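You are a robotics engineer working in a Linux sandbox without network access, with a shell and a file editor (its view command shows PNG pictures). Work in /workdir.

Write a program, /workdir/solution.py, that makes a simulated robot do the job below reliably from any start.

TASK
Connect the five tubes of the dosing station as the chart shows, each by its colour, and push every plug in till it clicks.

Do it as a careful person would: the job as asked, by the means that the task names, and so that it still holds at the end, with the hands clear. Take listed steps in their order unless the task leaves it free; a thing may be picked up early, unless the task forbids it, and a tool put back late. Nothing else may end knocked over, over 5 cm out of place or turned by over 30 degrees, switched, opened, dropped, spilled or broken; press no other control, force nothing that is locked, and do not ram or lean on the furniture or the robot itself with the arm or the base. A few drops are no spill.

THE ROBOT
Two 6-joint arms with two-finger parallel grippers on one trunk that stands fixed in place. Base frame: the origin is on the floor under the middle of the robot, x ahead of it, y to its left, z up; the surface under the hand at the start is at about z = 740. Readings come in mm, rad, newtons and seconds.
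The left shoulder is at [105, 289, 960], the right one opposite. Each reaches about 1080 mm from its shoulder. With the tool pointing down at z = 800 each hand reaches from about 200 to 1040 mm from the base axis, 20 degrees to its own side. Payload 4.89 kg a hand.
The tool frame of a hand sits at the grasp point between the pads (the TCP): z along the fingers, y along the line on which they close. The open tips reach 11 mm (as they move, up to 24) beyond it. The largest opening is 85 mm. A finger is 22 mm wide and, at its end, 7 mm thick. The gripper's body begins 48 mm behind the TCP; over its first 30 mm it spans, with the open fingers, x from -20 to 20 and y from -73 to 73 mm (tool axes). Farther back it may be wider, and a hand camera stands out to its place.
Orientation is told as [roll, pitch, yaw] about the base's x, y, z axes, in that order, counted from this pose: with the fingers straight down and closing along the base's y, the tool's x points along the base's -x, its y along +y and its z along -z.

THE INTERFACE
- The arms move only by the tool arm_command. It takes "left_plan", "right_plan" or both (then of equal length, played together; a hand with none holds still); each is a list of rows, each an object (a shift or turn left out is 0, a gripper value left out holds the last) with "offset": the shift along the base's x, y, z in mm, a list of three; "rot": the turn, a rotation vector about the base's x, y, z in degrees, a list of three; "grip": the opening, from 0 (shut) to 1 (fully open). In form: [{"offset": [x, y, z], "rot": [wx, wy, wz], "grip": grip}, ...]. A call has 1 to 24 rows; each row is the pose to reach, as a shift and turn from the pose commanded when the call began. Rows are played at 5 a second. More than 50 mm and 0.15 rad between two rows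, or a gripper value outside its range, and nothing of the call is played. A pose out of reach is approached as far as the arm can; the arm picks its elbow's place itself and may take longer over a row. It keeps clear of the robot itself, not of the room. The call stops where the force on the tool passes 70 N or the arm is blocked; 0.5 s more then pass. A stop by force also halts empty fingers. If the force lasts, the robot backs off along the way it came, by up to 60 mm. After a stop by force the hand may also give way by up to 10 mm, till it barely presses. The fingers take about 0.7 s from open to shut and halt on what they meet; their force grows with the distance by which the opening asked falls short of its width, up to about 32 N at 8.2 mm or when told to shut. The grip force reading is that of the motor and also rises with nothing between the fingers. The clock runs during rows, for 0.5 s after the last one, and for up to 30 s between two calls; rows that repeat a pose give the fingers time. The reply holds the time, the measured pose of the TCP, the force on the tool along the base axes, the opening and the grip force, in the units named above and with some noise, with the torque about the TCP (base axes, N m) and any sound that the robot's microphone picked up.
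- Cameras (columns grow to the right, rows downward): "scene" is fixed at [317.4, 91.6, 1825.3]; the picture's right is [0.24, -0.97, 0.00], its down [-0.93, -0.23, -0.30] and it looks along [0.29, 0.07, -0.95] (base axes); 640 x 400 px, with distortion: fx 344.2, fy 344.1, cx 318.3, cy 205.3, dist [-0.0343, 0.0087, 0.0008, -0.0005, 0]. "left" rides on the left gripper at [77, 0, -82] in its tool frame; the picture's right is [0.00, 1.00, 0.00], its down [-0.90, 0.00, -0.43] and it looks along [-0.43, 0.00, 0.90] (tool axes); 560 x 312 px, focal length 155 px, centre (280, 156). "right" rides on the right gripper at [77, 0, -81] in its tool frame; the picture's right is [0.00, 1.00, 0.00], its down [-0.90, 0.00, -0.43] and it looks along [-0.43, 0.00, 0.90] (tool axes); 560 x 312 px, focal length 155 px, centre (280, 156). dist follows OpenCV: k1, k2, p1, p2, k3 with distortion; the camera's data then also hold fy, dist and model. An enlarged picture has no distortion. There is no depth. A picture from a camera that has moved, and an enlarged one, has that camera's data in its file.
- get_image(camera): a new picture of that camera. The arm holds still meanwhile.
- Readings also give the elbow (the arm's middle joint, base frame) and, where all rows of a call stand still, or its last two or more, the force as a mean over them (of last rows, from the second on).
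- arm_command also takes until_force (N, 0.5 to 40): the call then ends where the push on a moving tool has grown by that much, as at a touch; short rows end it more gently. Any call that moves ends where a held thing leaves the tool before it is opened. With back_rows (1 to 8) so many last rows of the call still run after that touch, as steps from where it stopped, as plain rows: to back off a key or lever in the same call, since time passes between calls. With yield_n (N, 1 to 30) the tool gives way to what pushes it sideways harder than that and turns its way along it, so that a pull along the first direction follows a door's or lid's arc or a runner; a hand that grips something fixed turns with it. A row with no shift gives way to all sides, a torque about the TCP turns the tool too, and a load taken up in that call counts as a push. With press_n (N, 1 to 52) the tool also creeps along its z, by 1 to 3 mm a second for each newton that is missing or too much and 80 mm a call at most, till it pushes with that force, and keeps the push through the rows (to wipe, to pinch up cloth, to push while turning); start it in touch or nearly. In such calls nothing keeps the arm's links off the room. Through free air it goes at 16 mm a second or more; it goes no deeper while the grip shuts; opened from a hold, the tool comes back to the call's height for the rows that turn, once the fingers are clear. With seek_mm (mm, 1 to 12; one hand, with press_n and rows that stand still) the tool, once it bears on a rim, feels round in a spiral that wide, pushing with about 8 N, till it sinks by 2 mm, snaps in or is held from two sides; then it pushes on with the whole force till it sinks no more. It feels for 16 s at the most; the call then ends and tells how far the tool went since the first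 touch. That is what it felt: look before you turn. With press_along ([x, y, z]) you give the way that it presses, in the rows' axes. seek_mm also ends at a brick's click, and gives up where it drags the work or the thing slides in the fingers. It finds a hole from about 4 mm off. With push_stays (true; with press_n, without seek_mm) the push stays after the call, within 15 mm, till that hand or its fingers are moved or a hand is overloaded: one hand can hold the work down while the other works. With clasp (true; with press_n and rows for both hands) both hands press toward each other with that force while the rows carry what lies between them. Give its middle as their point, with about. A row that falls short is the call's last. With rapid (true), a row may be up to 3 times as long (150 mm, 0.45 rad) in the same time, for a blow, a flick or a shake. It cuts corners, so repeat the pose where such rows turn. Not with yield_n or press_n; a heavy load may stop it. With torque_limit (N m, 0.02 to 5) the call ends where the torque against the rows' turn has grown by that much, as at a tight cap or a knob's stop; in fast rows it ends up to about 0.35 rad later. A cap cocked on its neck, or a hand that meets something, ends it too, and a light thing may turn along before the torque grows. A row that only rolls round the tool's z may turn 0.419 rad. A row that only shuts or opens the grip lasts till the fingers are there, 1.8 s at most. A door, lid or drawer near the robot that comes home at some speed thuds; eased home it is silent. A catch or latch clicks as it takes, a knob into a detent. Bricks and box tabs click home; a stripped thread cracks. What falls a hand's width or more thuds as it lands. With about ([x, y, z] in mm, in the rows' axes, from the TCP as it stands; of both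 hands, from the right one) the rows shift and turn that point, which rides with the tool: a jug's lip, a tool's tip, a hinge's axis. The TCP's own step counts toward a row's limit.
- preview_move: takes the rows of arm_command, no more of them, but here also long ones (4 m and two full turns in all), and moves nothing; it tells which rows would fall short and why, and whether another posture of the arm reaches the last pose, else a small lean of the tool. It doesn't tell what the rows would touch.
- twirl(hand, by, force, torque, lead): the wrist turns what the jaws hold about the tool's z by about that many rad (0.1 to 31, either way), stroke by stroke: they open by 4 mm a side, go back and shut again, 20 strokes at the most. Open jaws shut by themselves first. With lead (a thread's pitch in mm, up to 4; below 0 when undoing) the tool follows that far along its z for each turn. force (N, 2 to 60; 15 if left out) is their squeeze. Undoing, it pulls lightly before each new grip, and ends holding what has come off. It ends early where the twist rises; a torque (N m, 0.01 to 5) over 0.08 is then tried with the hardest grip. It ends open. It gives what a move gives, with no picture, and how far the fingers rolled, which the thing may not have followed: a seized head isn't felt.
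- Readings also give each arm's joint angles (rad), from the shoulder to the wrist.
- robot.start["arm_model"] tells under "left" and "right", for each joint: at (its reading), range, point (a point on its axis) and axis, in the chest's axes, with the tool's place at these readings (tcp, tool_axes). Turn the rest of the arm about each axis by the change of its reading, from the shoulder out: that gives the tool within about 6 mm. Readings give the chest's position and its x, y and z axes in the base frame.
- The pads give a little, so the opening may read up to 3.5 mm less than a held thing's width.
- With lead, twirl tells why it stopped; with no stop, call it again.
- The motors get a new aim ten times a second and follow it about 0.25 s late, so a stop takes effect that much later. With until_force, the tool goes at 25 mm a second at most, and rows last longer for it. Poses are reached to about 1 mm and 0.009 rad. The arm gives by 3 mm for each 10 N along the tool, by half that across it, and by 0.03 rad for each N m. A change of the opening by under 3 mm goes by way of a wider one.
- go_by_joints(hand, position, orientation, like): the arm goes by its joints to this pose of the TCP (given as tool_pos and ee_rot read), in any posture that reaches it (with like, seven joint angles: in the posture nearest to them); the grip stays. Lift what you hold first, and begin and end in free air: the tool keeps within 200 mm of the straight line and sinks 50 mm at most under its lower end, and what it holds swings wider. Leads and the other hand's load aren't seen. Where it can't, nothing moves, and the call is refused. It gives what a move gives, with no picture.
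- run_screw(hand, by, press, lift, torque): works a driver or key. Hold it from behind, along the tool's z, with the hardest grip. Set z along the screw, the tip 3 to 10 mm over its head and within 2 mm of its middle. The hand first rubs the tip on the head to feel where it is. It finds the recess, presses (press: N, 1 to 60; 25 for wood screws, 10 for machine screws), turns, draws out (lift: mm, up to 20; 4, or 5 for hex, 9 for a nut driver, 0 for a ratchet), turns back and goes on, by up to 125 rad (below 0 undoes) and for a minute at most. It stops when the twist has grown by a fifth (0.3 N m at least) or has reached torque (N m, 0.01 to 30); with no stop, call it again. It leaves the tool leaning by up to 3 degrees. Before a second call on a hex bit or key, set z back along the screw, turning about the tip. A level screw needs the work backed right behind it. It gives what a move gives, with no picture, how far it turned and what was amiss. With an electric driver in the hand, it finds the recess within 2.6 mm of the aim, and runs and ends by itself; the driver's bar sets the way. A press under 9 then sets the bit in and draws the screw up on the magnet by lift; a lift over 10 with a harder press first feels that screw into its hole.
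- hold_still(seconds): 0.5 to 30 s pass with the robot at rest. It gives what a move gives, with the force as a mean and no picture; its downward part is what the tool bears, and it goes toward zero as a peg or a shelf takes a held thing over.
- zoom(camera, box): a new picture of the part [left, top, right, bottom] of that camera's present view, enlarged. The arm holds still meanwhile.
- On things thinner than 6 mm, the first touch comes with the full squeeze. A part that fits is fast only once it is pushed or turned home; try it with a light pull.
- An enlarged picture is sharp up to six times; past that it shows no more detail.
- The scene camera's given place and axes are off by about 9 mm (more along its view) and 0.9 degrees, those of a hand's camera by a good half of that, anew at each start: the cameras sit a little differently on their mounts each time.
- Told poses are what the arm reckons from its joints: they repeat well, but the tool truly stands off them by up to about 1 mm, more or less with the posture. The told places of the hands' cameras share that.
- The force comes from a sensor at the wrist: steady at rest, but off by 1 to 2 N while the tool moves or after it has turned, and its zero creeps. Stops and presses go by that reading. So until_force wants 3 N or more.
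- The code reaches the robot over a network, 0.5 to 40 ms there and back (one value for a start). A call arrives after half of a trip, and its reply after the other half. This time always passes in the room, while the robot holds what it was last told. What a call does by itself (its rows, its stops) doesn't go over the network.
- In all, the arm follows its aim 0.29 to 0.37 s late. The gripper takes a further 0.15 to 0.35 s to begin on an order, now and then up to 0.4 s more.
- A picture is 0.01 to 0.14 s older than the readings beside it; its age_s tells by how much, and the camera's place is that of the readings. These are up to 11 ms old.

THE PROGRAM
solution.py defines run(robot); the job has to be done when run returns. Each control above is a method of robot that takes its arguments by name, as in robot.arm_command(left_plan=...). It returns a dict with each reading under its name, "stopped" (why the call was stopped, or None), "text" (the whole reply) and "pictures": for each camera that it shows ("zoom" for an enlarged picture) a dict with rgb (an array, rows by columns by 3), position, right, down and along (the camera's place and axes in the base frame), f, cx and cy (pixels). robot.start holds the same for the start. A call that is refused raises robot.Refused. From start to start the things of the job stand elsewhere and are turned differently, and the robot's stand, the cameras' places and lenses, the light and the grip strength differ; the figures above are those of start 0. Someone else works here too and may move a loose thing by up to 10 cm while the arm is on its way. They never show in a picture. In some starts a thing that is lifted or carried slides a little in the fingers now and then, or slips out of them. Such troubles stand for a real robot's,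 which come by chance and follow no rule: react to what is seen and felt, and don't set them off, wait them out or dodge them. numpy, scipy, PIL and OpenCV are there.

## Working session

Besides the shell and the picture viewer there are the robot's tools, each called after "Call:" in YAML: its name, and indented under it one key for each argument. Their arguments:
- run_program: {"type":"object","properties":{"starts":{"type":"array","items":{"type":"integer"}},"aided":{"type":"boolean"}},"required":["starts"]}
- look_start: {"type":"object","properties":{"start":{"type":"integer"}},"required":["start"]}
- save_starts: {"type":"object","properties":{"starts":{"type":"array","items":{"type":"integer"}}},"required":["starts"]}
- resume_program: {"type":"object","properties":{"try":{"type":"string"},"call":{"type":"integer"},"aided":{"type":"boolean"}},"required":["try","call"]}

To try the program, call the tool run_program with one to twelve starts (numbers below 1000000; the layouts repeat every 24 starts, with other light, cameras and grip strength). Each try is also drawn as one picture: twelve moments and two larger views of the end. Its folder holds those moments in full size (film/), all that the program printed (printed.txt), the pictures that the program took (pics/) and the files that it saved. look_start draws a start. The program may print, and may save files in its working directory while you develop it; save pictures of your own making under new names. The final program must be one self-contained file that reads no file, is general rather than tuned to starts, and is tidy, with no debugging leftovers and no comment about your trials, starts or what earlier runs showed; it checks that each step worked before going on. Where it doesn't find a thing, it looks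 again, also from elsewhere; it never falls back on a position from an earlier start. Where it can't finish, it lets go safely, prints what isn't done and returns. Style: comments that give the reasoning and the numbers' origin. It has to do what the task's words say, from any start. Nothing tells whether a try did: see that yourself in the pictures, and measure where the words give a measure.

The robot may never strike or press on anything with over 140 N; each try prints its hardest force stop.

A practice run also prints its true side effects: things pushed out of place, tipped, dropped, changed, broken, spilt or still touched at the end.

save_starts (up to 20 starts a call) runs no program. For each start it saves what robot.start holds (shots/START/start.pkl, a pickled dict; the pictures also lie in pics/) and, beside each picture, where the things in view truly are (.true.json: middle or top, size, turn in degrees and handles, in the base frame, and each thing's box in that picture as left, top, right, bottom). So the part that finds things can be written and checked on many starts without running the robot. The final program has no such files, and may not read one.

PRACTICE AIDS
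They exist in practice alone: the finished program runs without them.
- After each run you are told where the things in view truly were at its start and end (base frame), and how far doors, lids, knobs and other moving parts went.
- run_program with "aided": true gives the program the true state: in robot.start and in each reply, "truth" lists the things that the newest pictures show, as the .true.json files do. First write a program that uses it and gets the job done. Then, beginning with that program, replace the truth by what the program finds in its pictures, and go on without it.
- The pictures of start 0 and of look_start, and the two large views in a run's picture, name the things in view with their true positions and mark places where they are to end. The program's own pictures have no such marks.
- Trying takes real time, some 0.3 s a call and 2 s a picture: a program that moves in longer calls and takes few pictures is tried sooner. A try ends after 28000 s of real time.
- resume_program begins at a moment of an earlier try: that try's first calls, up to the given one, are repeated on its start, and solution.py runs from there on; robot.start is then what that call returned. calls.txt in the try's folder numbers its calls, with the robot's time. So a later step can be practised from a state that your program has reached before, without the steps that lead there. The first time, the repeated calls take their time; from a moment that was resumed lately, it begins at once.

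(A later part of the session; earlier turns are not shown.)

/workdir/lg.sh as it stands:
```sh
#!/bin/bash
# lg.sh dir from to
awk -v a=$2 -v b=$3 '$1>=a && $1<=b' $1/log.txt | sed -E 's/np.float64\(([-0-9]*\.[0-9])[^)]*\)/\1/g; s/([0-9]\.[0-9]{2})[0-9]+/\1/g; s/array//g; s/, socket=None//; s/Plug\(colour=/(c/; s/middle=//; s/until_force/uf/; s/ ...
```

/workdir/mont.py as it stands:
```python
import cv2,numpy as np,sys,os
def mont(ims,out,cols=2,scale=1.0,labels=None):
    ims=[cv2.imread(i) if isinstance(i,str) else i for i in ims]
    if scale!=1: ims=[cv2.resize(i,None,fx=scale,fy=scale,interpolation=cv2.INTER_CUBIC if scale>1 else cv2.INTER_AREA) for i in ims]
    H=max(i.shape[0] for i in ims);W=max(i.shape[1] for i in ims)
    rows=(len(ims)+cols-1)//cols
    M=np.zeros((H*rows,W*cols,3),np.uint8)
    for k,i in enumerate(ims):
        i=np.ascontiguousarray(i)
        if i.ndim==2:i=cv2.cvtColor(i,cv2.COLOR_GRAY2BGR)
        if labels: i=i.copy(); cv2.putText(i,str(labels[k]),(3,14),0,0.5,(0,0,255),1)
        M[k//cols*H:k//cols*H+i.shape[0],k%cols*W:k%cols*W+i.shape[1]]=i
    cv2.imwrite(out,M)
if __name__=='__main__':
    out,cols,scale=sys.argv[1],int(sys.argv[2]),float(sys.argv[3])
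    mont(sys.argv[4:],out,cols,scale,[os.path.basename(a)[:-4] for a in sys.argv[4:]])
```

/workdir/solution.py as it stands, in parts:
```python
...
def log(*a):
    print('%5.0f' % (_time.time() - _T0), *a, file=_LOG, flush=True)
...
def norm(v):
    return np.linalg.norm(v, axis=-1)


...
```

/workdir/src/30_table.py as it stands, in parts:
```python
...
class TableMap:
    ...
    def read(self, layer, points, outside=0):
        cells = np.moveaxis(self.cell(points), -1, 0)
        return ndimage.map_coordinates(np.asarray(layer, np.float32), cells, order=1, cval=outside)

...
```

Call:
run_program:
  starts: [0,2,5,11,12,13,18,19,22,10]

```text
start 0: the program ran to its end; ended at 579 s after 315 calls; force stops 0; side effects: none; picture: runs/011_start0/film.png
truly, at the start (base frame, mm): blue tube middle [620.0, 391.0, 745.0]; blue plug middle [600.0, 577.0, 748.0], turned 6.0 degrees; blue plug middle [638.0, 204.0, 748.0], turned 6.0 degrees; blue tube middle [654.0, 204.0, 745.0]; blue plug middle [662.0, 391.0, 748.0], turned -2.0 degrees; blue plug middle [649.0, 16.0, 748.0], turned -2.0 degrees; white tube middle [522.0, 163.0, 745.0]; white plug middle [546.0, 349.0, 748.0], turned -8.0 degrees; white plug middle [497.0, -23.0, 748.0], turned -8.0 degrees; yellow tube middle [585.0, -9.0, 745.0]; yellow plug middle [583.0, 179.0, 748.0], turned 1.0 degrees; yellow plug middle [589.0, -196.0, 748.0], turned 1.0 degrees; yellow tube middle [448.0, 27.0, 745.0]; yellow plug middle [464.0, 214.0, 748.0], turned -5.0 degrees; yellow plug middle [431.0, -160.0, 748.0], turned -5.0 degrees; developer can middle [742.0, 526.0, 851.0], turned -93.0 degrees
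truly, at the end (base frame, mm): blue tube middle [567.0, 468.0, 772.0]; blue plug middle [650.0, 531.0, 790.0], turned -93.0 degrees; blue plug middle [677.0, 430.0, 790.0], turned 90.0 degrees; blue tube middle [587.0, 274.0, 775.0]; blue plug middle [677.0, 370.0, 790.0], turned -89.0 degrees; blue plug middle [675.0, 174.0, 790.0], turned 92.0 degrees; white tube middle [581.0, 190.0, 773.0]; white plug middle [677.0, 274.0, 790.0], turned -89.0 degrees; white plug middle [675.0, 118.0, 790.0], turned 91.0 degrees; yellow tube middle [568.0, -98.0, 770.0]; yellow plug middle [677.0, -71.0, 790.0], turned -90.0 degrees; yellow plug middle [649.0, -162.0, 790.0], turned 84.0 degrees; yellow tube middle [579.0, 17.0, 773.0]; yellow plug middle [677.0, 62.0, 790.0], turned -89.0 degrees; yellow plug middle [677.0, -11.0, 790.0], turned 90.0 degrees; water can middle [770.0, 275.0, 851.0], turned -90.0 degrees
10 seated 11.0

start 2: the program ran to its end; ended at 622 s after 334 calls; force stops 0; side effects: none; picture: runs/011_start2/film.png
truly, at the start (base frame, mm): blue tube middle [662.0, 281.0, 745.0]; blue plug middle [631.0, 466.0, 748.0], turned 3.0 degrees; blue plug middle [718.0, 102.0, 748.0], turned 20.0 degrees; blue tube middle [629.0, 197.0, 745.0]; blue plug middle [590.0, 380.0, 748.0], turned 13.0 degrees; blue plug middle [672.0, 14.0, 748.0], turned 17.0 degrees; white tube middle [498.0, 109.0, 745.0]; white plug middle [511.0, 297.0, 748.0], turned -3.0 degrees; white plug middle [486.0, -78.0, 748.0], turned -4.0 degrees; yellow tube middle [634.0, 70.0, 745.0]; yellow plug middle [623.0, 258.0, 748.0], turned 1.0 degrees; yellow plug middle [643.0, -117.0, 748.0], turned 3.0 degrees; yellow tube middle [535.0, -68.0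, 745.0]; yellow plug middle [606.0, 105.0, 748.0], turned -29.0 degrees; yellow plug middle [507.0, -250.0, 748.0], turned 0.0 degrees; gum can middle [817.0, -213.0, 851.0], turned -91.0 degrees
truly, at the end (base frame, mm): blue tube middle [626.0, 416.0, 772.0]; blue plug middle [719.0, 482.0, 790.0], turned -81.0 degrees; blue plug middle [727.0, 380.0, 790.0], turned 90.0 degrees; blue tube middle [637.0, 228.0, 776.0]; blue plug middle [728.0, 320.0, 790.0], turned -90.0 degrees; blue plug middle [728.0, 128.0, 790.0], turned 90.0 degrees; white tube middle [629.0, 137.0, 771.0]; white plug middle [722.0, 221.0, 790.0], turned -87.0 degrees; white plug middle [726.0, 72.0, 790.0], turned 90.0 degrees; yellow tube middle [622.0, -6.0, 777.0]; yellow plug middle [727.0, 16.0, 790.0], turned -90.0 degrees; yellow plug middle [713.0, -62.0, 790.0], turned 89.0 degrees; yellow tube middle [621.0, -177.0, 772.0]; yellow plug middle [714.0, -122.0, 790.0], turned -89.0 degrees; yellow plug middle [725.0, -212.0, 790.0], turned 89.0 degrees; water can middle [814.0, 225.0, 851.0], turned -88.0 degrees
10 seated 12.0

start 5: the program ran to its end; ended at 575 s after 308 calls; force stops 0; side effects: none; picture: runs/011_start5/film.png
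truly, at the start (base frame, mm): blue tube middle [642.0, 281.0, 745.0]; blue plug middle [623.0, 468.0, 748.0], turned 6.0 degrees; blue plug middle [659.0, 95.0, 748.0], turned 6.0 degrees; blue tube middle [573.0, 240.0, 745.0]; blue plug middle [579.0, 428.0, 748.0], turned -1.0 degrees; blue plug middle [570.0, 53.0, 748.0], turned -1.0 degrees; white tube middle [468.0, 184.0, 745.0]; white plug middle [463.0, 371.0, 748.0], turned 1.0 degrees; white plug middle [462.0, -4.0, 748.0], turned -4.0 degrees; yellow tube middle [653.0, -12.0, 745.0]; yellow plug middle [624.0, 173.0, 748.0], turned 9.0 degrees; yellow plug middle [684.0, -197.0, 748.0], turned 9.0 degrees; yellow tube middle [483.0, 6.0, 745.0]; yellow plug middle [459.0, 192.0, 748.0], turned 8.0 degrees; yellow plug middle [501.0, -181.0, 748.0], turned 6.0 degrees; gum pump middle [819.0, -91.0, 796.0], turned -90.0 degrees
truly, at the end (base frame, mm): blue tube middle [620.0, 412.0, 771.0]; blue plug middle [707.0, 472.0, 790.0], turned -89.0 degrees; blue plug middle [727.0, 380.0, 790.0], turned 90.0 degrees; blue tube middle [638.0, 228.0, 772.0]; blue plug middle [728.0, 320.0, 790.0], turned -89.0 degrees; blue plug middle [727.0, 128.0, 790.0], turned 90.0 degrees; white tube middle [632.0, 143.0, 773.0]; white plug middle [727.0, 225.0, 790.0], turned -89.0 degrees; white plug middle [727.0, 72.0, 790.0], turned 90.0 degrees; yellow tube middle [626.0, -156.0, 770.0]; yellow plug middle [727.0, -121.0, 790.0], turned -90.0 degrees; yellow plug middle [719.0, -216.0, 790.0], turned 85.0 degrees; yellow tube middle [630.0, -30.0, 770.0]; yellow plug middle [727.0, 16.0, 790.0], turned -90.0 degrees; yellow plug middle [727.0, -61.0, 790.0], turned 90.0 degrees; water can middle [820.0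, 225.0, 851.0], turned -90.0 degrees
10 seated 11.0

start 11: the program ran to its end; ended at 466 s after 264 calls; force stops 0; side effects: ds blue tube0 a on the floor; ds blue tube0 b on the floor; picture: runs/011_start11/film.png
truly, at the start (base frame, mm): blue tube middle [542.0, 183.0, 745.0]; blue plug middle [653.0, 316.0, 748.0], turned -23.0 degrees; blue plug middle [388.0, 129.0, 703.0], turned -91.0 degrees; blue tube middle [592.0, 167.0, 747.0]; blue plug middle [567.0, 351.0, 748.0], turned 8.0 degrees; blue plug middle [656.0, -8.0, 748.0], turned 27.0 degrees; white tube middle [501.0, 244.0, 745.0]; white plug middle [528.0, 429.0, 748.0], turned -8.0 degrees; white plug middle [475.0, 58.0, 748.0], turned -6.0 degrees; yellow tube middle [636.0, -43.0, 749.0]; yellow plug middle [693.0, 135.0, 748.0], turned -21.0 degrees; yellow plug middle [596.0, -226.0, 748.0], turned -11.0 degrees; yellow tube middle [558.0, 68.0, 747.0]; yellow plug middle [589.0, 251.0, 749.0], turned -24.0 degrees; yellow plug middle [569.0, -118.0, 748.0], turned 8.0 degrees; developer can middle [820.0, 475.0, 851.0], turned -90.0 degrees
truly, at the end (base frame, mm): blue tube middle [469.0, 116.0, 9.0]; blue plug middle [333.0, 29.0, 8.0], turned 96.0 degrees; blue plug middle [472.0, 276.0, 8.0], turned -157.0 degrees; blue tube middle [640.0, 226.0, 765.0]; blue plug middle [727.0, 320.0, 790.0], turned -90.0 degrees; blue plug middle [728.0, 128.0, 790.0], turned 90.0 degrees; white tube middle [633.0, 144.0, 775.0]; white plug middle [727.0, 225.0, 790.0], turned -90.0 degrees; white plug middle [727.0, 72.0, 790.0], turned 90.0 degrees; yellow tube middle [629.0, -160.0, 773.0]; yellow plug middle [727.0, -121.0, 790.0], turned -90.0 degrees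; yellow plug middle [727.0, -215.0, 790.0], turned 90.0 degrees; yellow tube middle [626.0, -11.0, 781.0]; yellow plug middle [727.0, 16.0, 790.0], turned 90.0 degrees; yellow plug middle [727.0, -61.0, 790.0], turned -91.0 degrees; water can middle [820.0, 225.0, 851.0], turned -90.0 degrees
8 seated 9.0

start 12: the program ran to its end; ended at 637 s after 338 calls; force stops 0; side effects: none; picture: runs/011_start12/film.png
truly, at the start (base frame, mm): blue tube middle [701.0, 287.0, 745.0]; blue plug middle [697.0, 475.0, 748.0], turned -1.0 degrees; blue plug middle [722.0, 101.0, 748.0], turned 11.0 degrees; blue tube middle [522.0, 247.0, 745.0]; blue plug middle [545.0, 433.0, 748.0], turned -7.0 degrees; blue plug middle [502.0, 61.0, 748.0], turned -7.0 degrees; white tube middle [500.0, 150.0, 745.0]; white plug middle [511.0, 337.0, 748.0], turned -4.0 degrees; white plug middle [488.0, -37.0, 748.0], turned -4.0 degrees; yellow tube middle [685.0, 81.0, 745.0]; yellow plug middle [674.0, 268.0, 748.0], turned 4.0 degrees; yellow plug middle [702.0, -106.0, 748.0], turned 4.0 degrees; yellow tube middle [558.0, -5.0, 745.0]; yellow plug middle [607.0, 176.0, 748.0], turned -15.0 degrees; yellow plug middle [509.0, -186.0, 748.0], turned -15.0 degrees; gum can middle [819.0, -215.0, 851.0], turned -90.0 degrees
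truly, at the end (base frame, mm): blue tube middle [623.0, 421.0, 771.0]; blue plug middle [714.0, 479.0, 790.0], turned -92.0 degrees; blue plug middle [727.0, 380.0, 790.0], turned 90.0 degrees; blue tube middle [636.0, 229.0, 779.0]; blue plug middle [727.0, 320.0, 790.0], turned -91.0 degrees; blue plug middle [727.0, 128.0, 790.0], turned 90.0 degrees; white tube middle [624.0, 143.0, 771.0]; white plug middle [707.0, 227.0, 790.0], turned -90.0 degrees; white plug middle [727.0, 72.0, 790.0], turned 90.0 degrees; yellow tube middle [627.0, -20.0, 776.0]; yellow plug middle [727.0, 16.0, 790.0], turned 89.0 degrees; yellow plug middle [726.0, -58.0, 790.0], turned 91.0 degrees; yellow tube middle [629.0, -174.0, 770.0]; yellow plug middle [726.0, -118.0, 790.0], turned -89.0 degrees; yellow plug middle [727.0, -215.0, 790.0], turned 90.0 degrees; water can middle [800.0, 227.0, 851.0], turned -90.0 degrees
10 seated 12.0

start 13: the program ran to its end; ended at 557 s after 308 calls; force stops 0; side effects: none; picture: runs/011_start13/film.png
truly, at the start (base frame, mm): blue tube middle [580.0, 323.0, 747.0]; blue plug middle [578.0, 510.0, 748.0], turned -2.0 degrees; blue plug middle [598.0, 136.0, 748.0], turned 9.0 degrees; blue tube middle [569.0, 148.0, 744.0]; blue plug middle [600.0, 333.0, 748.0], turned -9.0 degrees; blue plug middle [535.0, -36.0, 748.0], turned -12.0 degrees; white tube middle [393.0, 124.0, 745.0]; white plug middle [408.0, 311.0, 748.0], turned -5.0 degrees; white plug middle [378.0, -63.0, 748.0], turned -5.0 degrees; yellow tube middle [507.0, -76.0, 745.0]; yellow plug middle [546.0, 104.0, 748.0], turned -23.0 degrees; yellow plug middle [505.0, -262.0, 748.0], turned 0.0 degrees; yellow tube middle [456.0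, 16.0, 745.0]; yellow plug middle [515.0, 194.0, 748.0], turned -24.0 degrees; yellow plug middle [400.0, -163.0, 748.0], turned -18.0 degrees; gum pump middle [719.0, -91.0, 796.0], turned -90.0 degrees
truly, at the end (base frame, mm): blue tube middle [525.0, 416.0, 769.0]; blue plug middle [618.0, 470.0, 790.0], turned -90.0 degrees; blue plug middle [628.0, 380.0, 790.0], turned 90.0 degrees; blue tube middle [538.0, 228.0, 772.0]; blue plug middle [628.0, 320.0, 790.0], turned -90.0 degrees; blue plug middle [627.0, 128.0, 790.0], turned 90.0 degrees; white tube middle [532.0, 144.0, 773.0]; white plug middle [628.0, 225.0, 790.0], turned -90.0 degrees; white plug middle [627.0, 72.0, 790.0], turned 90.0 degrees; yellow tube middle [529.0, -160.0, 770.0]; yellow plug middle [627.0, -121.0, 790.0], turned -90.0 degrees; yellow plug middle [627.0, -215.0, 790.0], turned 90.0 degrees; yellow tube middle [529.0, -30.0, 770.0]; yellow plug middle [627.0, 16.0, 790.0], turned -90.0 degrees; yellow plug middle [627.0, -61.0, 790.0], turned 90.0 degrees; water can middle [720.0, 225.0, 851.0], turned -90.0 degrees
10 seated 11.0

start 18: the program ran to its end; ended at 599 s after 334 calls; force stops 0; side effects: none; picture: runs/011_start18/film.png
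truly, at the start (base frame, mm): blue tube middle [653.0, 438.0, 745.0]; blue plug middle [657.0, 625.0, 748.0], turned -2.0 degrees; blue plug middle [647.0, 250.0, 748.0], turned -5.0 degrees; blue tube middle [492.0, 330.0, 745.0]; blue plug middle [472.0, 517.0, 748.0], turned 8.0 degrees; blue plug middle [510.0, 144.0, 751.0], turned 7.0 degrees; white tube middle [533.0, 234.0, 744.0]; white plug middle [548.0, 421.0, 748.0], turned -5.0 degrees; white plug middle [516.0, 47.0, 748.0], turned -5.0 degrees; yellow tube middle [583.0, 147.0, 745.0]; yellow plug middle [569.0, 333.0, 748.0], turned 14.0 degrees; yellow plug middle [555.0, -37.0, 748.0], turned -13.0 degrees; yellow tube middle [488.0, 42.0, 745.0]; yellow plug middle [461.0, 227.0, 748.0], turned 8.0 degrees; yellow plug middle [514.0, -144.0, 748.0], turned 8.0 degrees; gum pump middle [770.0, 9.0, 796.0], turned -90.0 degrees
truly, at the end (base frame, mm): blue tube middle [580.0, 520.0, 770.0]; blue plug middle [678.0, 575.0, 790.0], turned -90.0 degrees; blue plug middle [678.0, 480.0, 790.0], turned 90.0 degrees; blue tube middle [580.0, 329.0, 775.0]; blue plug middle [677.0, 420.0, 790.0], turned -90.0 degrees; blue plug middle [662.0, 227.0, 790.0], turned 92.0 degrees; white tube middle [576.0, 247.0, 774.0]; white plug middle [677.0, 325.0, 790.0], turned -91.0 degrees; white plug middle [665.0, 171.0, 789.0], turned 94.0 degrees; yellow tube middle [574.0, 81.0, 770.0]; yellow plug middle [667.0, 115.0, 790.0], turned -88.0 degrees; yellow plug middle [677.0, 39.0, 790.0], turned 90.0 degrees; yellow tube middle [579.0, -75.0, 772.0]; yellow plug middle [677.0, -21.0, 790.0], turned -90.0 degrees; yellow plug middle [677.0, -115.0, 790.0], turned 90.0 degrees; water can middle [770.0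, 325.0, 851.0], turned -90.0 degrees
10 seated 12.0

start 19: the program ran to its end; ended at 595 s after 321 calls; force stops 0; side effects: none; picture: runs/011_start19/film.png
truly, at the start (base frame, mm): blue tube middle [661.0, 199.0, 745.0]; blue plug middle [676.0, 386.0, 748.0], turned -5.0 degrees; blue plug middle [644.0, 12.0, 748.0], turned -5.0 degrees; blue tube middle [548.0, 261.0, 744.0]; blue plug middle [550.0, 448.0, 748.0], turned 0.0 degrees; blue plug middle [538.0, 74.0, 748.0], turned -6.0 degrees; white tube middle [507.0, 124.0, 745.0]; white plug middle [529.0, 307.0, 748.0], turned 1.0 degrees; white plug middle [428.0, -42.0, 748.0], turned -37.0 degrees; yellow tube middle [637.0, -59.0, 745.0]; yellow plug middle [621.0, 128.0, 748.0], turned 6.0 degrees; yellow plug middle [657.0, -245.0, 748.0], turned 6.0 degrees; yellow tube middle [563.0, 15.0, 746.0]; yellow plug middle [543.0, 201.0, 750.0], turned 8.0 degrees; yellow plug middle [571.0, -172.0, 748.0], turned -1.0 degrees; gum can middle [819.0, -215.0, 851.0], turned -90.0 degrees
truly, at the end (base frame, mm): blue tube middle [640.0, 249.0, 778.0]; blue plug middle [712.0, 323.0, 790.0], turned -90.0 degrees; blue plug middle [726.0, 128.0, 790.0], turned 89.0 degrees; blue tube middle [627.0, 400.0, 769.0]; blue plug middle [716.0, 480.0, 790.0], turned -88.0 degrees; blue plug middle [711.0, 383.0, 790.0], turned 91.0 degrees; white tube middle [631.0, 144.0, 779.0]; white plug middle [727.0, 225.0, 790.0], turned -90.0 degrees; white plug middle [727.0, 72.0, 790.0], turned 90.0 degrees; yellow tube middle [629.0, -160.0, 770.0]; yellow plug middle [727.0, -121.0, 790.0], turned -90.0 degrees; yellow plug middle [727.0, -215.0, 790.0], turned 90.0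 degrees; yellow tube middle [630.0, -34.0, 769.0]; yellow plug middle [726.0, 16.0, 790.0], turned -90.0 degrees; yellow plug middle [727.0, -61.0, 790.0], turned 90.0 degrees; water can middle [820.0, 225.0, 851.0], turned -90.0 degrees
10 seated 11.5

start 22: the program ran to its end; ended at 689 s after 360 calls; force stops 0; side effects: none; picture: runs/011_start22/film.png
truly, at the start (base frame, mm): blue tube middle [611.0, 284.0, 745.0]; blue plug middle [628.0, 471.0, 748.0], turned -6.0 degrees; blue plug middle [591.0, 97.0, 748.0], turned -6.0 degrees; blue tube middle [512.0, 339.0, 745.0]; blue plug middle [506.0, 526.0, 748.0], turned 2.0 degrees; blue plug middle [520.0, 152.0, 748.0], turned 2.0 degrees; white tube middle [536.0, 173.0, 745.0]; white plug middle [541.0, 360.0, 748.0], turned -2.0 degrees; white plug middle [530.0, -15.0, 748.0], turned -2.0 degrees; yellow tube middle [565.0, 42.0, 745.0]; yellow plug middle [559.0, 230.0, 748.0], turned 2.0 degrees; yellow plug middle [573.0, -145.0, 748.0], turned 2.0 degrees; yellow tube middle [501.0, 59.0, 745.0]; yellow plug middle [497.0, 247.0, 748.0], turned 1.0 degrees; yellow plug middle [504.0, -128.0, 748.0], turned 1.0 degrees; gum can middle [741.0, -167.0, 851.0], turned -93.0 degrees
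truly, at the end (base frame, mm): blue tube middle [587.0, 270.0, 774.0]; blue plug middle [677.0, 370.0, 790.0], turned -90.0 degrees; blue plug middle [677.0, 178.0, 790.0], turned 90.0 degrees; blue tube middle [574.0, 476.0, 774.0]; blue plug middle [670.0, 528.0, 790.0], turned -78.0 degrees; blue plug middle [677.0, 430.0, 790.0], turned 90.0 degrees; white tube middle [573.0, 187.0, 774.0]; white plug middle [658.0, 271.0, 790.0], turned -89.0 degrees; white plug middle [677.0, 122.0, 790.0], turned 90.0 degrees; yellow tube middle [565.0, -98.0, 774.0]; yellow plug middle [677.0, -71.0, 790.0], turned -89.0 degrees; yellow plug middle [647.0, -161.0, 790.0], turned 86.0 degrees; yellow tube middle [579.0, 20.0, 772.0]; yellow plug middle [677.0, 66.0, 790.0], turned -90.0 degrees; yellow plug middle [677.0, -11.0, 790.0], turned 90.0 degrees; water can middle [750.0, 273.0, 851.0], turned -89.0 degrees
10 seated 13.0

start 10: the program ran to its end; ended at 623 s after 339 calls; force stops 0; side effects: none; picture: runs/011_start10/film.png
truly, at the start (base frame, mm): blue tube middle [652.0, 287.0, 745.0]; blue plug middle [647.0, 475.0, 748.0], turned 1.0 degrees; blue plug middle [654.0, 100.0, 748.0], turned 1.0 degrees; blue tube middle [621.0, 170.0, 745.0]; blue plug middle [592.0, 355.0, 748.0], turned 9.0 degrees; blue plug middle [652.0, -15.0, 748.0], turned 9.0 degrees; white tube middle [475.0, 141.0, 745.0]; white plug middle [476.0, 329.0, 748.0], turned -1.0 degrees; white plug middle [473.0, -46.0, 748.0], turned -1.0 degrees; yellow tube middle [600.0, -46.0, 745.0]; yellow plug middle [591.0, 142.0, 748.0], turned 3.0 degrees; yellow plug middle [612.0, -233.0, 748.0], turned 3.0 degrees; yellow tube middle [534.0, -5.0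, 745.0]; yellow plug middle [531.0, 183.0, 748.0], turned 1.0 degrees; yellow plug middle [536.0, -192.0, 748.0], turned 1.0 degrees; gum can middle [819.0, -215.0, 851.0], turned -90.0 degrees
truly, at the end (base frame, mm): blue tube middle [621.0, 411.0, 784.0]; blue plug middle [709.0, 475.0, 790.0], turned -87.0 degrees; blue plug middle [724.0, 382.0, 790.0], turned 88.0 degrees; blue tube middle [626.0, 229.0, 773.0]; blue plug middle [721.0, 322.0, 790.0], turned -93.0 degrees; blue plug middle [706.0, 123.0, 790.0], turned 92.0 degrees; white tube middle [623.0, 144.0, 777.0]; white plug middle [728.0, 225.0, 790.0], turned -90.0 degrees; white plug middle [709.0, 67.0, 790.0], turned 92.0 degrees; yellow tube middle [629.0, -161.0, 771.0]; yellow plug middle [727.0, -121.0, 790.0], turned -90.0 degrees; yellow plug middle [727.0, -215.0, 790.0], turned 90.0 degrees; yellow tube middle [622.0, -38.0, 770.0]; yellow plug middle [711.0, 11.0, 790.0], turned -88.0 degrees; yellow plug middle [727.0, -61.0, 790.0], turned 90.0 degrees; water can middle [820.0, 225.0, 851.0], turned -90.0 degrees
10 seated 12.5
```

```bash
cd /workdir && cp solution.py sol_run011.py && cp -r src src_run011
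cat > an.py <<'E'
import sys,re,glob,numpy as np
np.set_printoptions(suppress=True,precision=2,linewidth=170)
A={k:[] for k in('far','near','held1','held2','hole1','hole2','w','room')}
for d in sorted(glob.glob('runs/%s_start*'%sys.argv[1]),key=lambda d:int(d.split('start')[1])):
    out=[];k=h=o=0
    for l in open(d+'/log.txt'):
        t=l.split()[0] if l.split() else ''
        if ' SEAT ' in l: m=re.search(r'SEAT (\w)\w+ (.*) Plug',l); out.append(m[1]+':'+''.join(w[0] for w in m[2].split())); k=h=o=0
        elif ' SHIFT ' in l: out.append('<shift %s>'%l.split()[2])
        elif 'TROUBLE' in l: out.append('[!%s %s]'%(t,l.split('TROUBLE')[1].strip()[:34]))
        elif 'seek_mm' in l: out.append('(seek %s)'%t)
        elif 'doubtful' in l and '[]' not in l: out.append('(?%s %s)'%(t,l.split('doubtful')[1].strip()))
        elif ' seen ' in l: A['far' if k==0 else 'near'].append(float(re.search(r'score=([\d.]+)',l)[1])); k+=1
        elif ' held ' in l: A['held1' if h==0 else 'held2'].append(float(re.search(r'score=([\d.]+)',l)[1])); h+=1
        elif 'hole off' in l: A['hole1' if o==0 else 'hole2'].append(np.linalg.norm(np.array(re.search(r'\[(.*)\]',l)[1].split(),float))); o+=1
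        elif ' room ' in l: A['room'].append(float(l.split()[-1]))
        elif 'rows' in l and re.search('thud|crack|fell|left the|blocked|slip',l): out.append('{%s %s}'%(t,l.split(' w ')[1].strip()[:60]))
    print(d[5:],' '.join(out))
for k,v in A.items():
    if v: print(k,len(v),np.percentile(v,[0,2,10,50,90,100]))
E
python an.py 011
```

```text
011_start0 l:DcO l:DpI (seek 245) r:GcO r:GpI l:WcO (seek 444) l:FR (seek 528) <shift 97> l:DpO (seek 764) <shift 97> [!863 the tube caught on something or sl] l:FD l:FG (seek 1101) l:GpO
011_start2 l:DcO (seek 153) l:DpI (seek 246) l:GpO <shift 133> <shift 59> l:FG r:GcO (seek 581) r:GpI l:WcO l:FR (seek 982) <shift 43> l:DpO <shift 71> [!1259 the tube caught on something or sl] l:FD
011_start5 r:GcO r:GpI l:DcO l:DpI l:FD <shift 74> l:DpO l:GpO <shift 76> l:FG l:FR l:WcO
011_start10 l:DcO <shift 272> <shift 40> l:DpI r:GcO r:GpI l:DpO [!572 the socket is not where it was] l:FD <shift 29> l:DpO (seek 917) l:GpO (seek 1033) l:FG l:WcO (seek 1286) l:FR (seek 1383)
011_start11 r:GcO r:GpI (seek 253) l:DpO (seek 350) l:FD {401 18.7  thud, thud} l:GpO (seek 494) <shift 109> <shift 73> l:FG l:FR (seek 933) l:WcO (seek 1061)
011_start12 <shift 148> l:FG l:GpO <shift 85> l:DcO l:DpI r:GcO r:GpI r:FR <shift 105> <shift 49> l:WcO l:FD l:DpO
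011_start13 l:DcO <shift 80> l:DpI r:GcO r:GpI l:FD l:DpO l:GpO <shift 51> l:FG l:WcO l:FR
011_start18 l:GpO l:FG <shift 80> l:DcO l:DpI r:GcO r:GpI (seek 597) l:DpO <shift 65> l:FD <shift 113> l:WcO <shift 55> l:FR
011_start19 r:GcO r:GpI l:FD l:DpO l:DcO (seek 469) <shift 121> <shift 164> <shift 147> l:DpI l:FG l:GpO l:WcO l:FR
011_start22 r:GcO (seek 159) <shift 148> <shift 223> [!296 the tube caught on something or sl] <shift 287> [!353 the tube caught on something or sl] <shift 96> <shift 108> r:GpI (seek 524) l:FD (seek 624) l:DpO l:DcO (seek 864) <shift 157> l:DpI l:WcO (seek 1189) l:FR l:FG l:GpO
far 99 [0.68 0.73 0.79 0.92 0.98 1.  ]
near 99 [0.56 0.66 0.78 0.88 0.96 1.  ]
held1 99 [0.58 0.62 0.66 0.76 0.82 0.85]
held2 98 [0.58 0.59 0.67 0.78 0.84 0.87]
hole1 98 [0.06 0.08 0.17 0.36 1.09 2.92]
hole2 98 [0.04 0.06 0.12 0.3  0.68 1.04]
room 295 [5.8  6.41 6.89 7.79 8.61 9.77]
```

```bash
cd /workdir && ./lg.sh runs/011_start0 236 250 150; echo; ./lg.sh runs/011_start0 845 864 200 | grep -v options; echo; for s in 0 2 10 11 22; do grep -B4 -A1 seek_mm runs/011_start$s/log.txt | grep -E "until_force': 8|depth" | sed -E 's/.*(F \[[^]]*\]).* w ([0-9.]+).*/\1 \2/; s/.*depth (-?[0-9]+\.[0-9]).*/d\1/' | tr '\n' ' '; echo; done
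```

```text
 245 left 3 rows {'press_n': 16, 'seek_mm': 4, 'press_along': [0.99, -0.00, 0.0]} t 149.9 [668.3 430.3 809.1 -0.6 7.8 -0.7] F [-1.2 0. -0.8] w 18.9 st
 245 depth 14.25
 247 left 1 rows {} t 150.8 [668.3 430.3 809.1 -0.6 7.8 -0.7] F [0. 0.3 -1.4] w 18.9 
 250 left 2 rows {} t 152.3 [668.3 430.3 809.1 -0.6 7.8 -0.7] F [0.4 0.3 -0.7] w 27.9 

 846 left 11 rows {'uf': 6} t 438.1 [534. 174.2 770.7 -95. 0.1 1. ] F [6.7 0.4 2.1] w 4.8 
 859 left 2 rows {} t 441.0 [536.1 174.1 772.4 -95. 0.1 1.2] F [1.8 0.2 0.3] w 16.4 
 863 left 2 rows {} t 442.1 [529.9 174.6 838.5 -94.9 0.3 1. ] F [3.6 -0.4 -1.2] w 16.8 
 863 TROUBLE the tube caught on something or slipped out

d-4.3 d-4.3 F [-0.3  0.   0.3] 18.9 d2.1 d14.2 d-3.9 d-3.9 F [ 0.2 -0.6  2.6] 18.9 d2.8 d14.3 d-3.9 d-3.9 F [0.4 0.8 2. ] 18.9 d4.4 d13.8 d-3.8 d-3.8 F [0.4 0.7 2. ] 18.9 d1.6 d13.7 d-3.3 d-3.3 F [-0.3 -0.3  2. ] 18.9 d1.1 d13.7 
d-3.4 d-3.4 F [-0.2 -1.6  1.4] 18.6 d0.8 d12.9 d-4.2 d-4.2 F [-0.4 -0.2  0.7] 18.6 d1.2 d13.4 d-4.4 d-4.4 F [ 0.2 -0.3 -0.1] 18.6 d2.4 d15.0 d-3.3 d-3.3 F [0.1 0.2 1. ] 18.6 d1.6 d13.0 
d-3.8 d-3.8 F [0.1 0.2 0.1] 18.9 d1.0 d13.4 d-3.4 d-3.4 F [-1.2  0.4  0. ] 18.9 d-1.3 d12.2 d-4.2 d-4.2 F [-0.7 -0.2  0.6] 18.9 d-0.5 d12.3 d-3.4 d-3.4 F [ 0.6 -0.2  1.9] 18.9 d-0.1 d11.8 
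d-4.2 d-4.2 F [ 0.5 -0.3  2.1] 18.7 d3.2 d14.9 d-4.0 d-4.0 F [0.3 0.4 2.1] 18.7 d2.3 d13.8 d-3.6 d-3.6 F [1.1 1.  1.5] 18.7 d1.7 d14.2 d-3.7 d-3.7 F [ 0.4  0.  -0.1] 18.7 d1.3 d14.2 d-4.0 d-4.0 F [ 0.1  0.1 -0.1] 18.7 d2.1 d14.6 
d-4.0 d-4.0 F [ 0.3 -0.8  2.3] 18.8 d1.5 d13.5 d-4.1 d-4.1 F [-0.7 -0.2  1.2] 18.8 d-0.1 d13.1 d-4.1 d-4.1 F [0.4 0.2 0.2] 18.8 d2.6 d14.1 d-4.0 d-4.0 F [ 0.3 -0.2  0.2] 18.8 d1.9 d14.3 d-3.9 d-3.9 F [ 0.2 -0.2  0.3] 18.8 d2.3 d14.6 
```

```bash
cd /workdir && cat > an2.py <<'E'
import sys,re,glob,numpy as np
np.set_printoptions(suppress=True,precision=1,linewidth=170)
R=[]
for d in sorted(glob.glob('runs/%s_start*'%sys.argv[1])):
    L=open(d+'/log.txt').read().splitlines(); 
    def P(l): m=re.search(r' t [0-9.]+ \[([^]]*)\] F \[([^]]*)\]',l); return np.array(m[1].split(),float),np.array(m[2].split(),float)
    C=[l for l in L if ' rows ' in l]
    for i,l in enumerate(C):
        if 'snap' in l:
            j=i
            while "'until_force': 9" not in C[j]: j-=1
            a,_=P(C[j]); b,F=P(C[i+1]); u=np.array([-np.sin(np.radians(a[3])),np.cos(np.radians(a[3])),0])
            R.append((d[14:],'seek' in ''.join(C[j:i+1]),'left' in l,(b-a)[:3]@u,(b-a)[2],a[4],b[4]-a[4],i-j))
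for r in R:
    if r[1]: print(r[0],'L' if r[2] else 'R',np.array(r[3:]),end=' | ')
print(); X=np.array([r[3:] for r in R if not r[1]]); print(len(X),X.mean(0),X.std(0))
E
python an2.py 011; ./lg.sh runs/011_start0 825 845 330 | grep -v options | tail -7; ./lg.sh runs/011_start22 262 296 330 | grep -v options | tail -7
```

```text
0 L [ 0.3  2.4 10.  -2.2  2. ] | 0 L [ 0.1  2.5  8.5 -3.   2. ] | 0 L [-0.5  1.3  9.5 -5.4  6. ] | 0 L [ 0.5  2.2 10.3 -2.9  2. ] | 0 L [-0.   2.5 11.  -3.8  2. ] | 10 L [ 0.4  2.3 10.6 -2.   2. ] | 10 L [-0.9  2.7  9.5 -1.7  2. ] | 10 L [-0.4  2.4 10.5 -1.9  2. ] | 10 L [-0.3  3.3 11.5 -3.7  2. ] | 11 R [-0.6  2.5 10.3 -3.1  2. ] | 11 L [ 0.4  3.1 10.3 -3.9  2. ] | 11 L [-1.5  2.4  9.8 -2.7  2. ] | 11 L [ 0.1  1.8 10.4 -2.1  2. ] | 11 L [ 1.   2.  10.2 -2.4  2. ] | 18 R [ 0.1  2.2  9.6 -2.4  2. ] | 19 L [-0.5  1.7 10.1 -3.   2. ] | 2 L [-0.6  2.3 10.4 -3.3  2. ] | 2 L [-0.2  2.1 10.6 -2.2  2. ] | 2 R [-0.3  1.7 10.3 -2.6  2. ] | 2 L [ 0.7  2.2 10.6 -3.   2. ] | 22 R [ 0.2  2.1 10.5 -3.6  2. ] | 22 R [-1.   2.6 10.7 -2.7  2. ] | 22 L [ 0.1  1.4 10.2 -2.3  2. ] | 22 L [ 0.1  2.2 10.1 -2.6  2. ] | 22 L [ 0.7  1.6 10.3 -2.   2. ] | 
73 [-0.   0.7 11.  -0.3  2. ] [0.4 0.5 2.7 0.2 0.2]
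 833 left 8 rows {'uf': 9} t 435.2 [532.9 173.7 821.3 -95. 0.1 0.9] F [4.8 -0.5 -0.8] w 5.2 stopped in row 8 (left hand): the force on the tool changed by as much as was asked; the commanded pose now lies on the row's line, as far along as the tool got 
 267 right 6 rows {'uf': 8} t 161.4 [528.1 -107.7 766.1 -48.6 -0. -0.1] F [0.3 -0.2 0.6] w 15.6 
 270 right 2 rows {} t 162.9 [528.1 -107.6 765.7 -48.6 0.1 -0.1] F [-0.5 -0.1 0.2] w 4.8 
 279 right 9 rows {'uf': 9} t 167.2 [536.1 -112.7 844.8 -48.6 -0. 0. ] F [2.7 -1.2 -2.6] w 4.8 stopped in row 5 (right hand): the force on the tool changed by as much as was asked; the commanded pose now lies on the row's line, as far along as the tool got 
 290 right 16 rows {'uf': 6} t 171.0 [534.7 -112.1 768.7 -48.6 -0. -0.1] F [-0.9 0.4 -0.1] w 4.8 
 293 right 2 rows {} t 172.5 [534.6 -112. 768.6 -48.7 0. -0.1] F [-0.8 0.7 0. ] w 15.6 
 296 right 2 rows {} t 173.6 [534.7 -112. 838.9 -48.6 0.1 0. ] F [-0.1 -0.2 -0.3] w 15.6 
 296 TROUBLE the tube caught on something or slipped out
```

```bash
cd /workdir && cat > maps.py <<'E'
import sys,glob
from mont import mont
F=[]
for a in sys.argv[2:]:
    s,*r=a.split(':'); G=sorted(glob.glob('runs/%s_start%s/*_map.jpg'%(sys.argv[1],s)))
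    F+=G[int(r[0]):int(r[1])] if r else G
mont(F,'v/a.png',3,0.55,[f.split('start')[1][:-8] for f in F])
E
python maps.py 011 22:1:7 10:0:4 11:2:5 19:5:9 0:9:10
```

```text
(no output)
```

View /workdir/v/a.png

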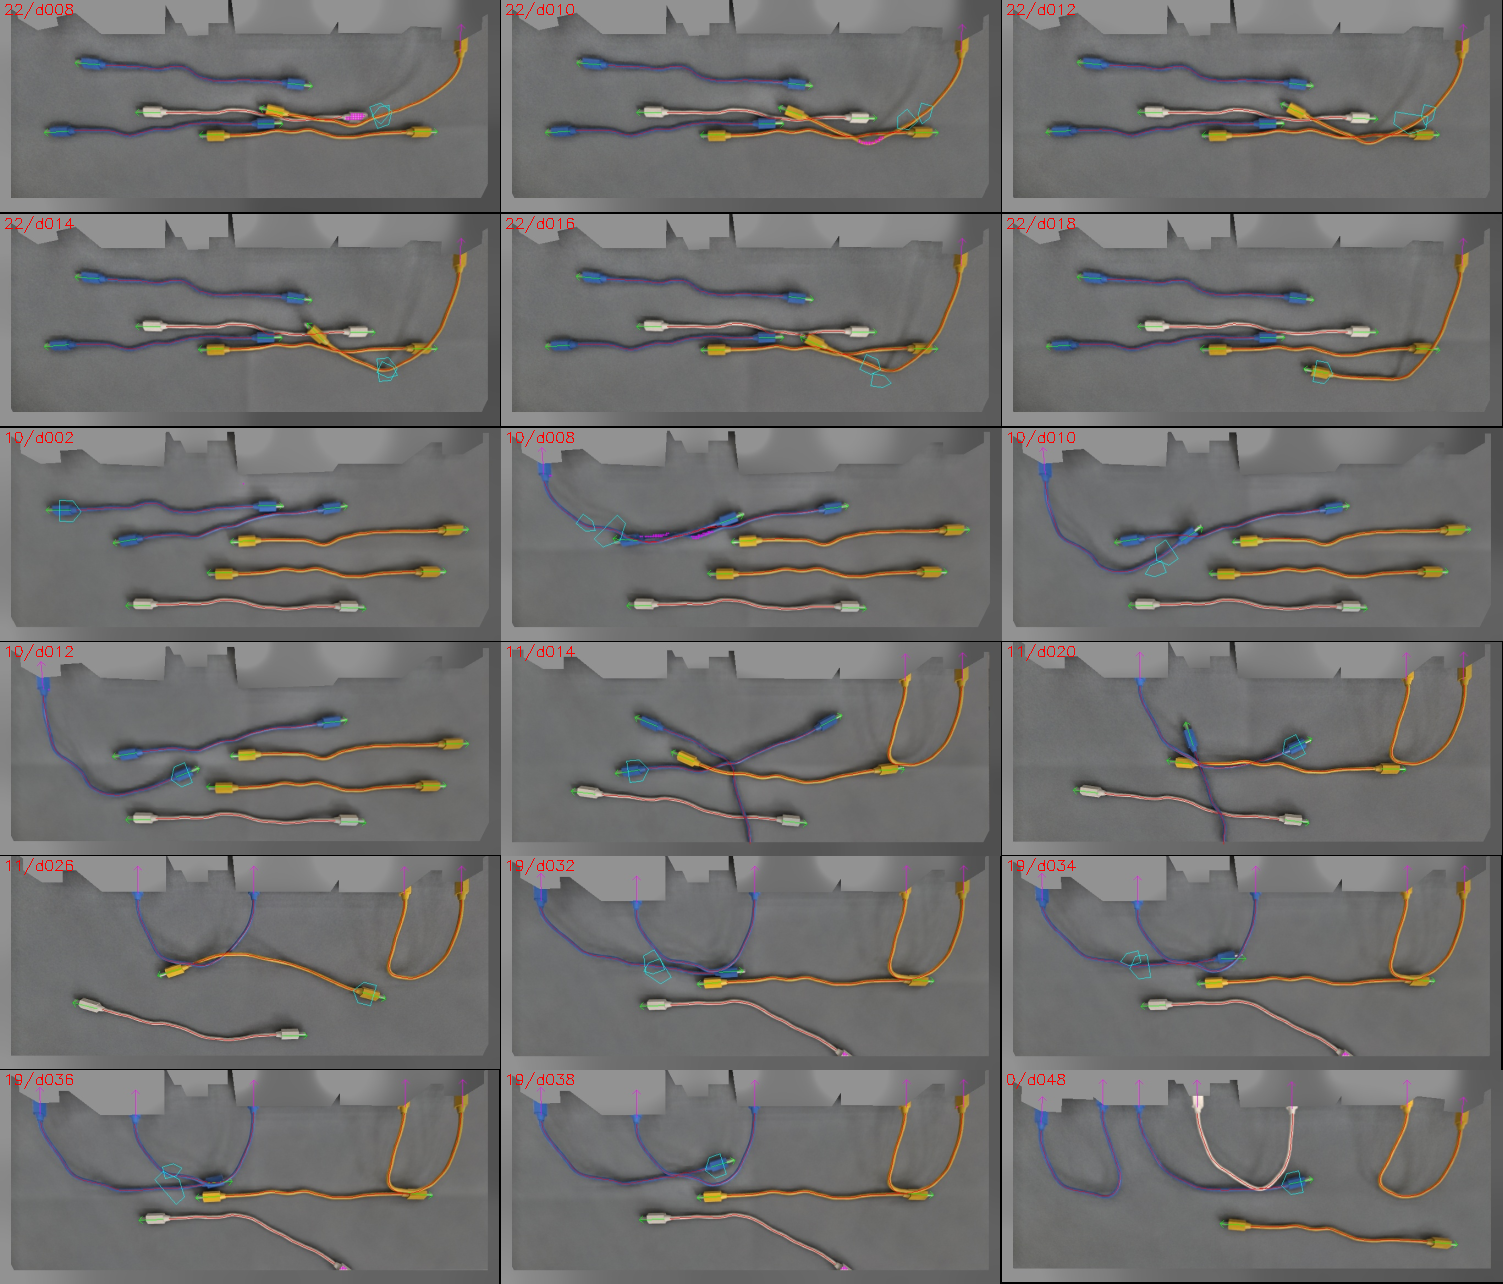

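```bash
cd /workdir && awk '$1>=520 && $1<=575' runs/011_start10/log.txt | grep -E "picture|scan" | tr '\n' ' '; grep scan runs/011_start10/log.txt | cut -c1-70; python - <<'E'
import glob
from mont import mont
import re
L=[l for l in open('runs/011_start10/log.txt') if 'picture' in l and '_aim' in l and 520<int(l.split()[0])<575]
F=['runs/011_start10/%s.jpg'%l.split()[-1] for l in L]
mont(F,'v/a.png',2,1.0)
E
```

```text
  537    picture d033_aim    15 scan FEED [717.9  68.4 790. ] 2.4
   36 scan GUM pump [738.9 -91.  790. ] 0.1
   39 scan GUM can [ 738.8 -215.2  790. ] 0.0
   47 scan FEED [718.9  64.1 790. ] 2.2
   70 scan WATER can [741.7 224.6 790. ] 0.0
   75 scan DEV pump [736.6 351.7 790. ] -2.5
   77 scan DEV can [723.5 475.8 790. ] 4.0
```

View /workdir/v/a.png

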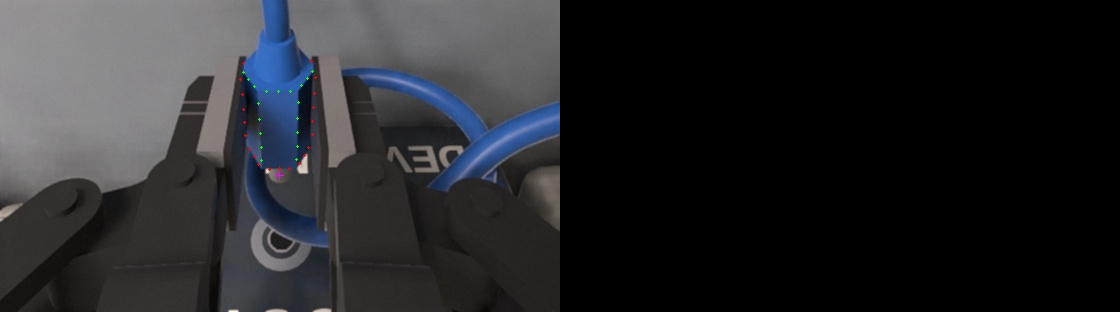

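```bash
cd /workdir && python - <<'E'
import glob
from mont import mont
import cv2
d='runs/011_start10/'
F=[glob.glob(d+'d%03d_*.jpg'%k)[0] for k in (30,35)]+[glob.glob(d+'d%03d_*.jpg'%k)[0] for k in (31,32)]
I=[cv2.imread(f) for f in F]; I=[cv2.resize(i,(620,int(620*i.shape[0]/i.shape[1]))) for i in I]
mont(I,'v/a.png',2,1.0)
E
./lg.sh runs/011_start10 495 540 130 | grep -E "rows|SEAT"
```

```text
 498 right 15 rows {} t 304.8 [419.4 -479.6 1100.5 0. 0.2 0.4] F [0. 0.3 0. ] w 28.0 
 501 left 17 rows {} t 308.9 [597.4 325.6 874.8 103.5 9.6 0.2] F [-0.6 0. -0.1] w 24.8 
 503 left 2 rows {} t 310.1 [596.3 337.3 816.3 99.3 10.2 -0.2] F [-0.7 0.5 -0.1] w 25.3 
 505 left 1 rows {} t 311.2 [595.2 341.5 788.5 98.8 9.7 -0.1] F [-0.1 0.6 -0.1] w 25.3 
 506 left 6 rows {'uf': 8} t 313.0 [595.4 345.7 766.6 99.4 9.8 0. ] F [-0.1 0.1 0.3] w 24.8 
 509 left 2 rows {} t 314.5 [595.4 345.7 766.7 99.5 9.8 0. ] F [-0.1 -0.1 0. ] w 18.9 
 536 left 17 rows {'uf': 9} t 323.0 [662.6 324.6 807. -2.8 10.1 0.2] F [0.7 -0.5 0.7] w 18.9 
```

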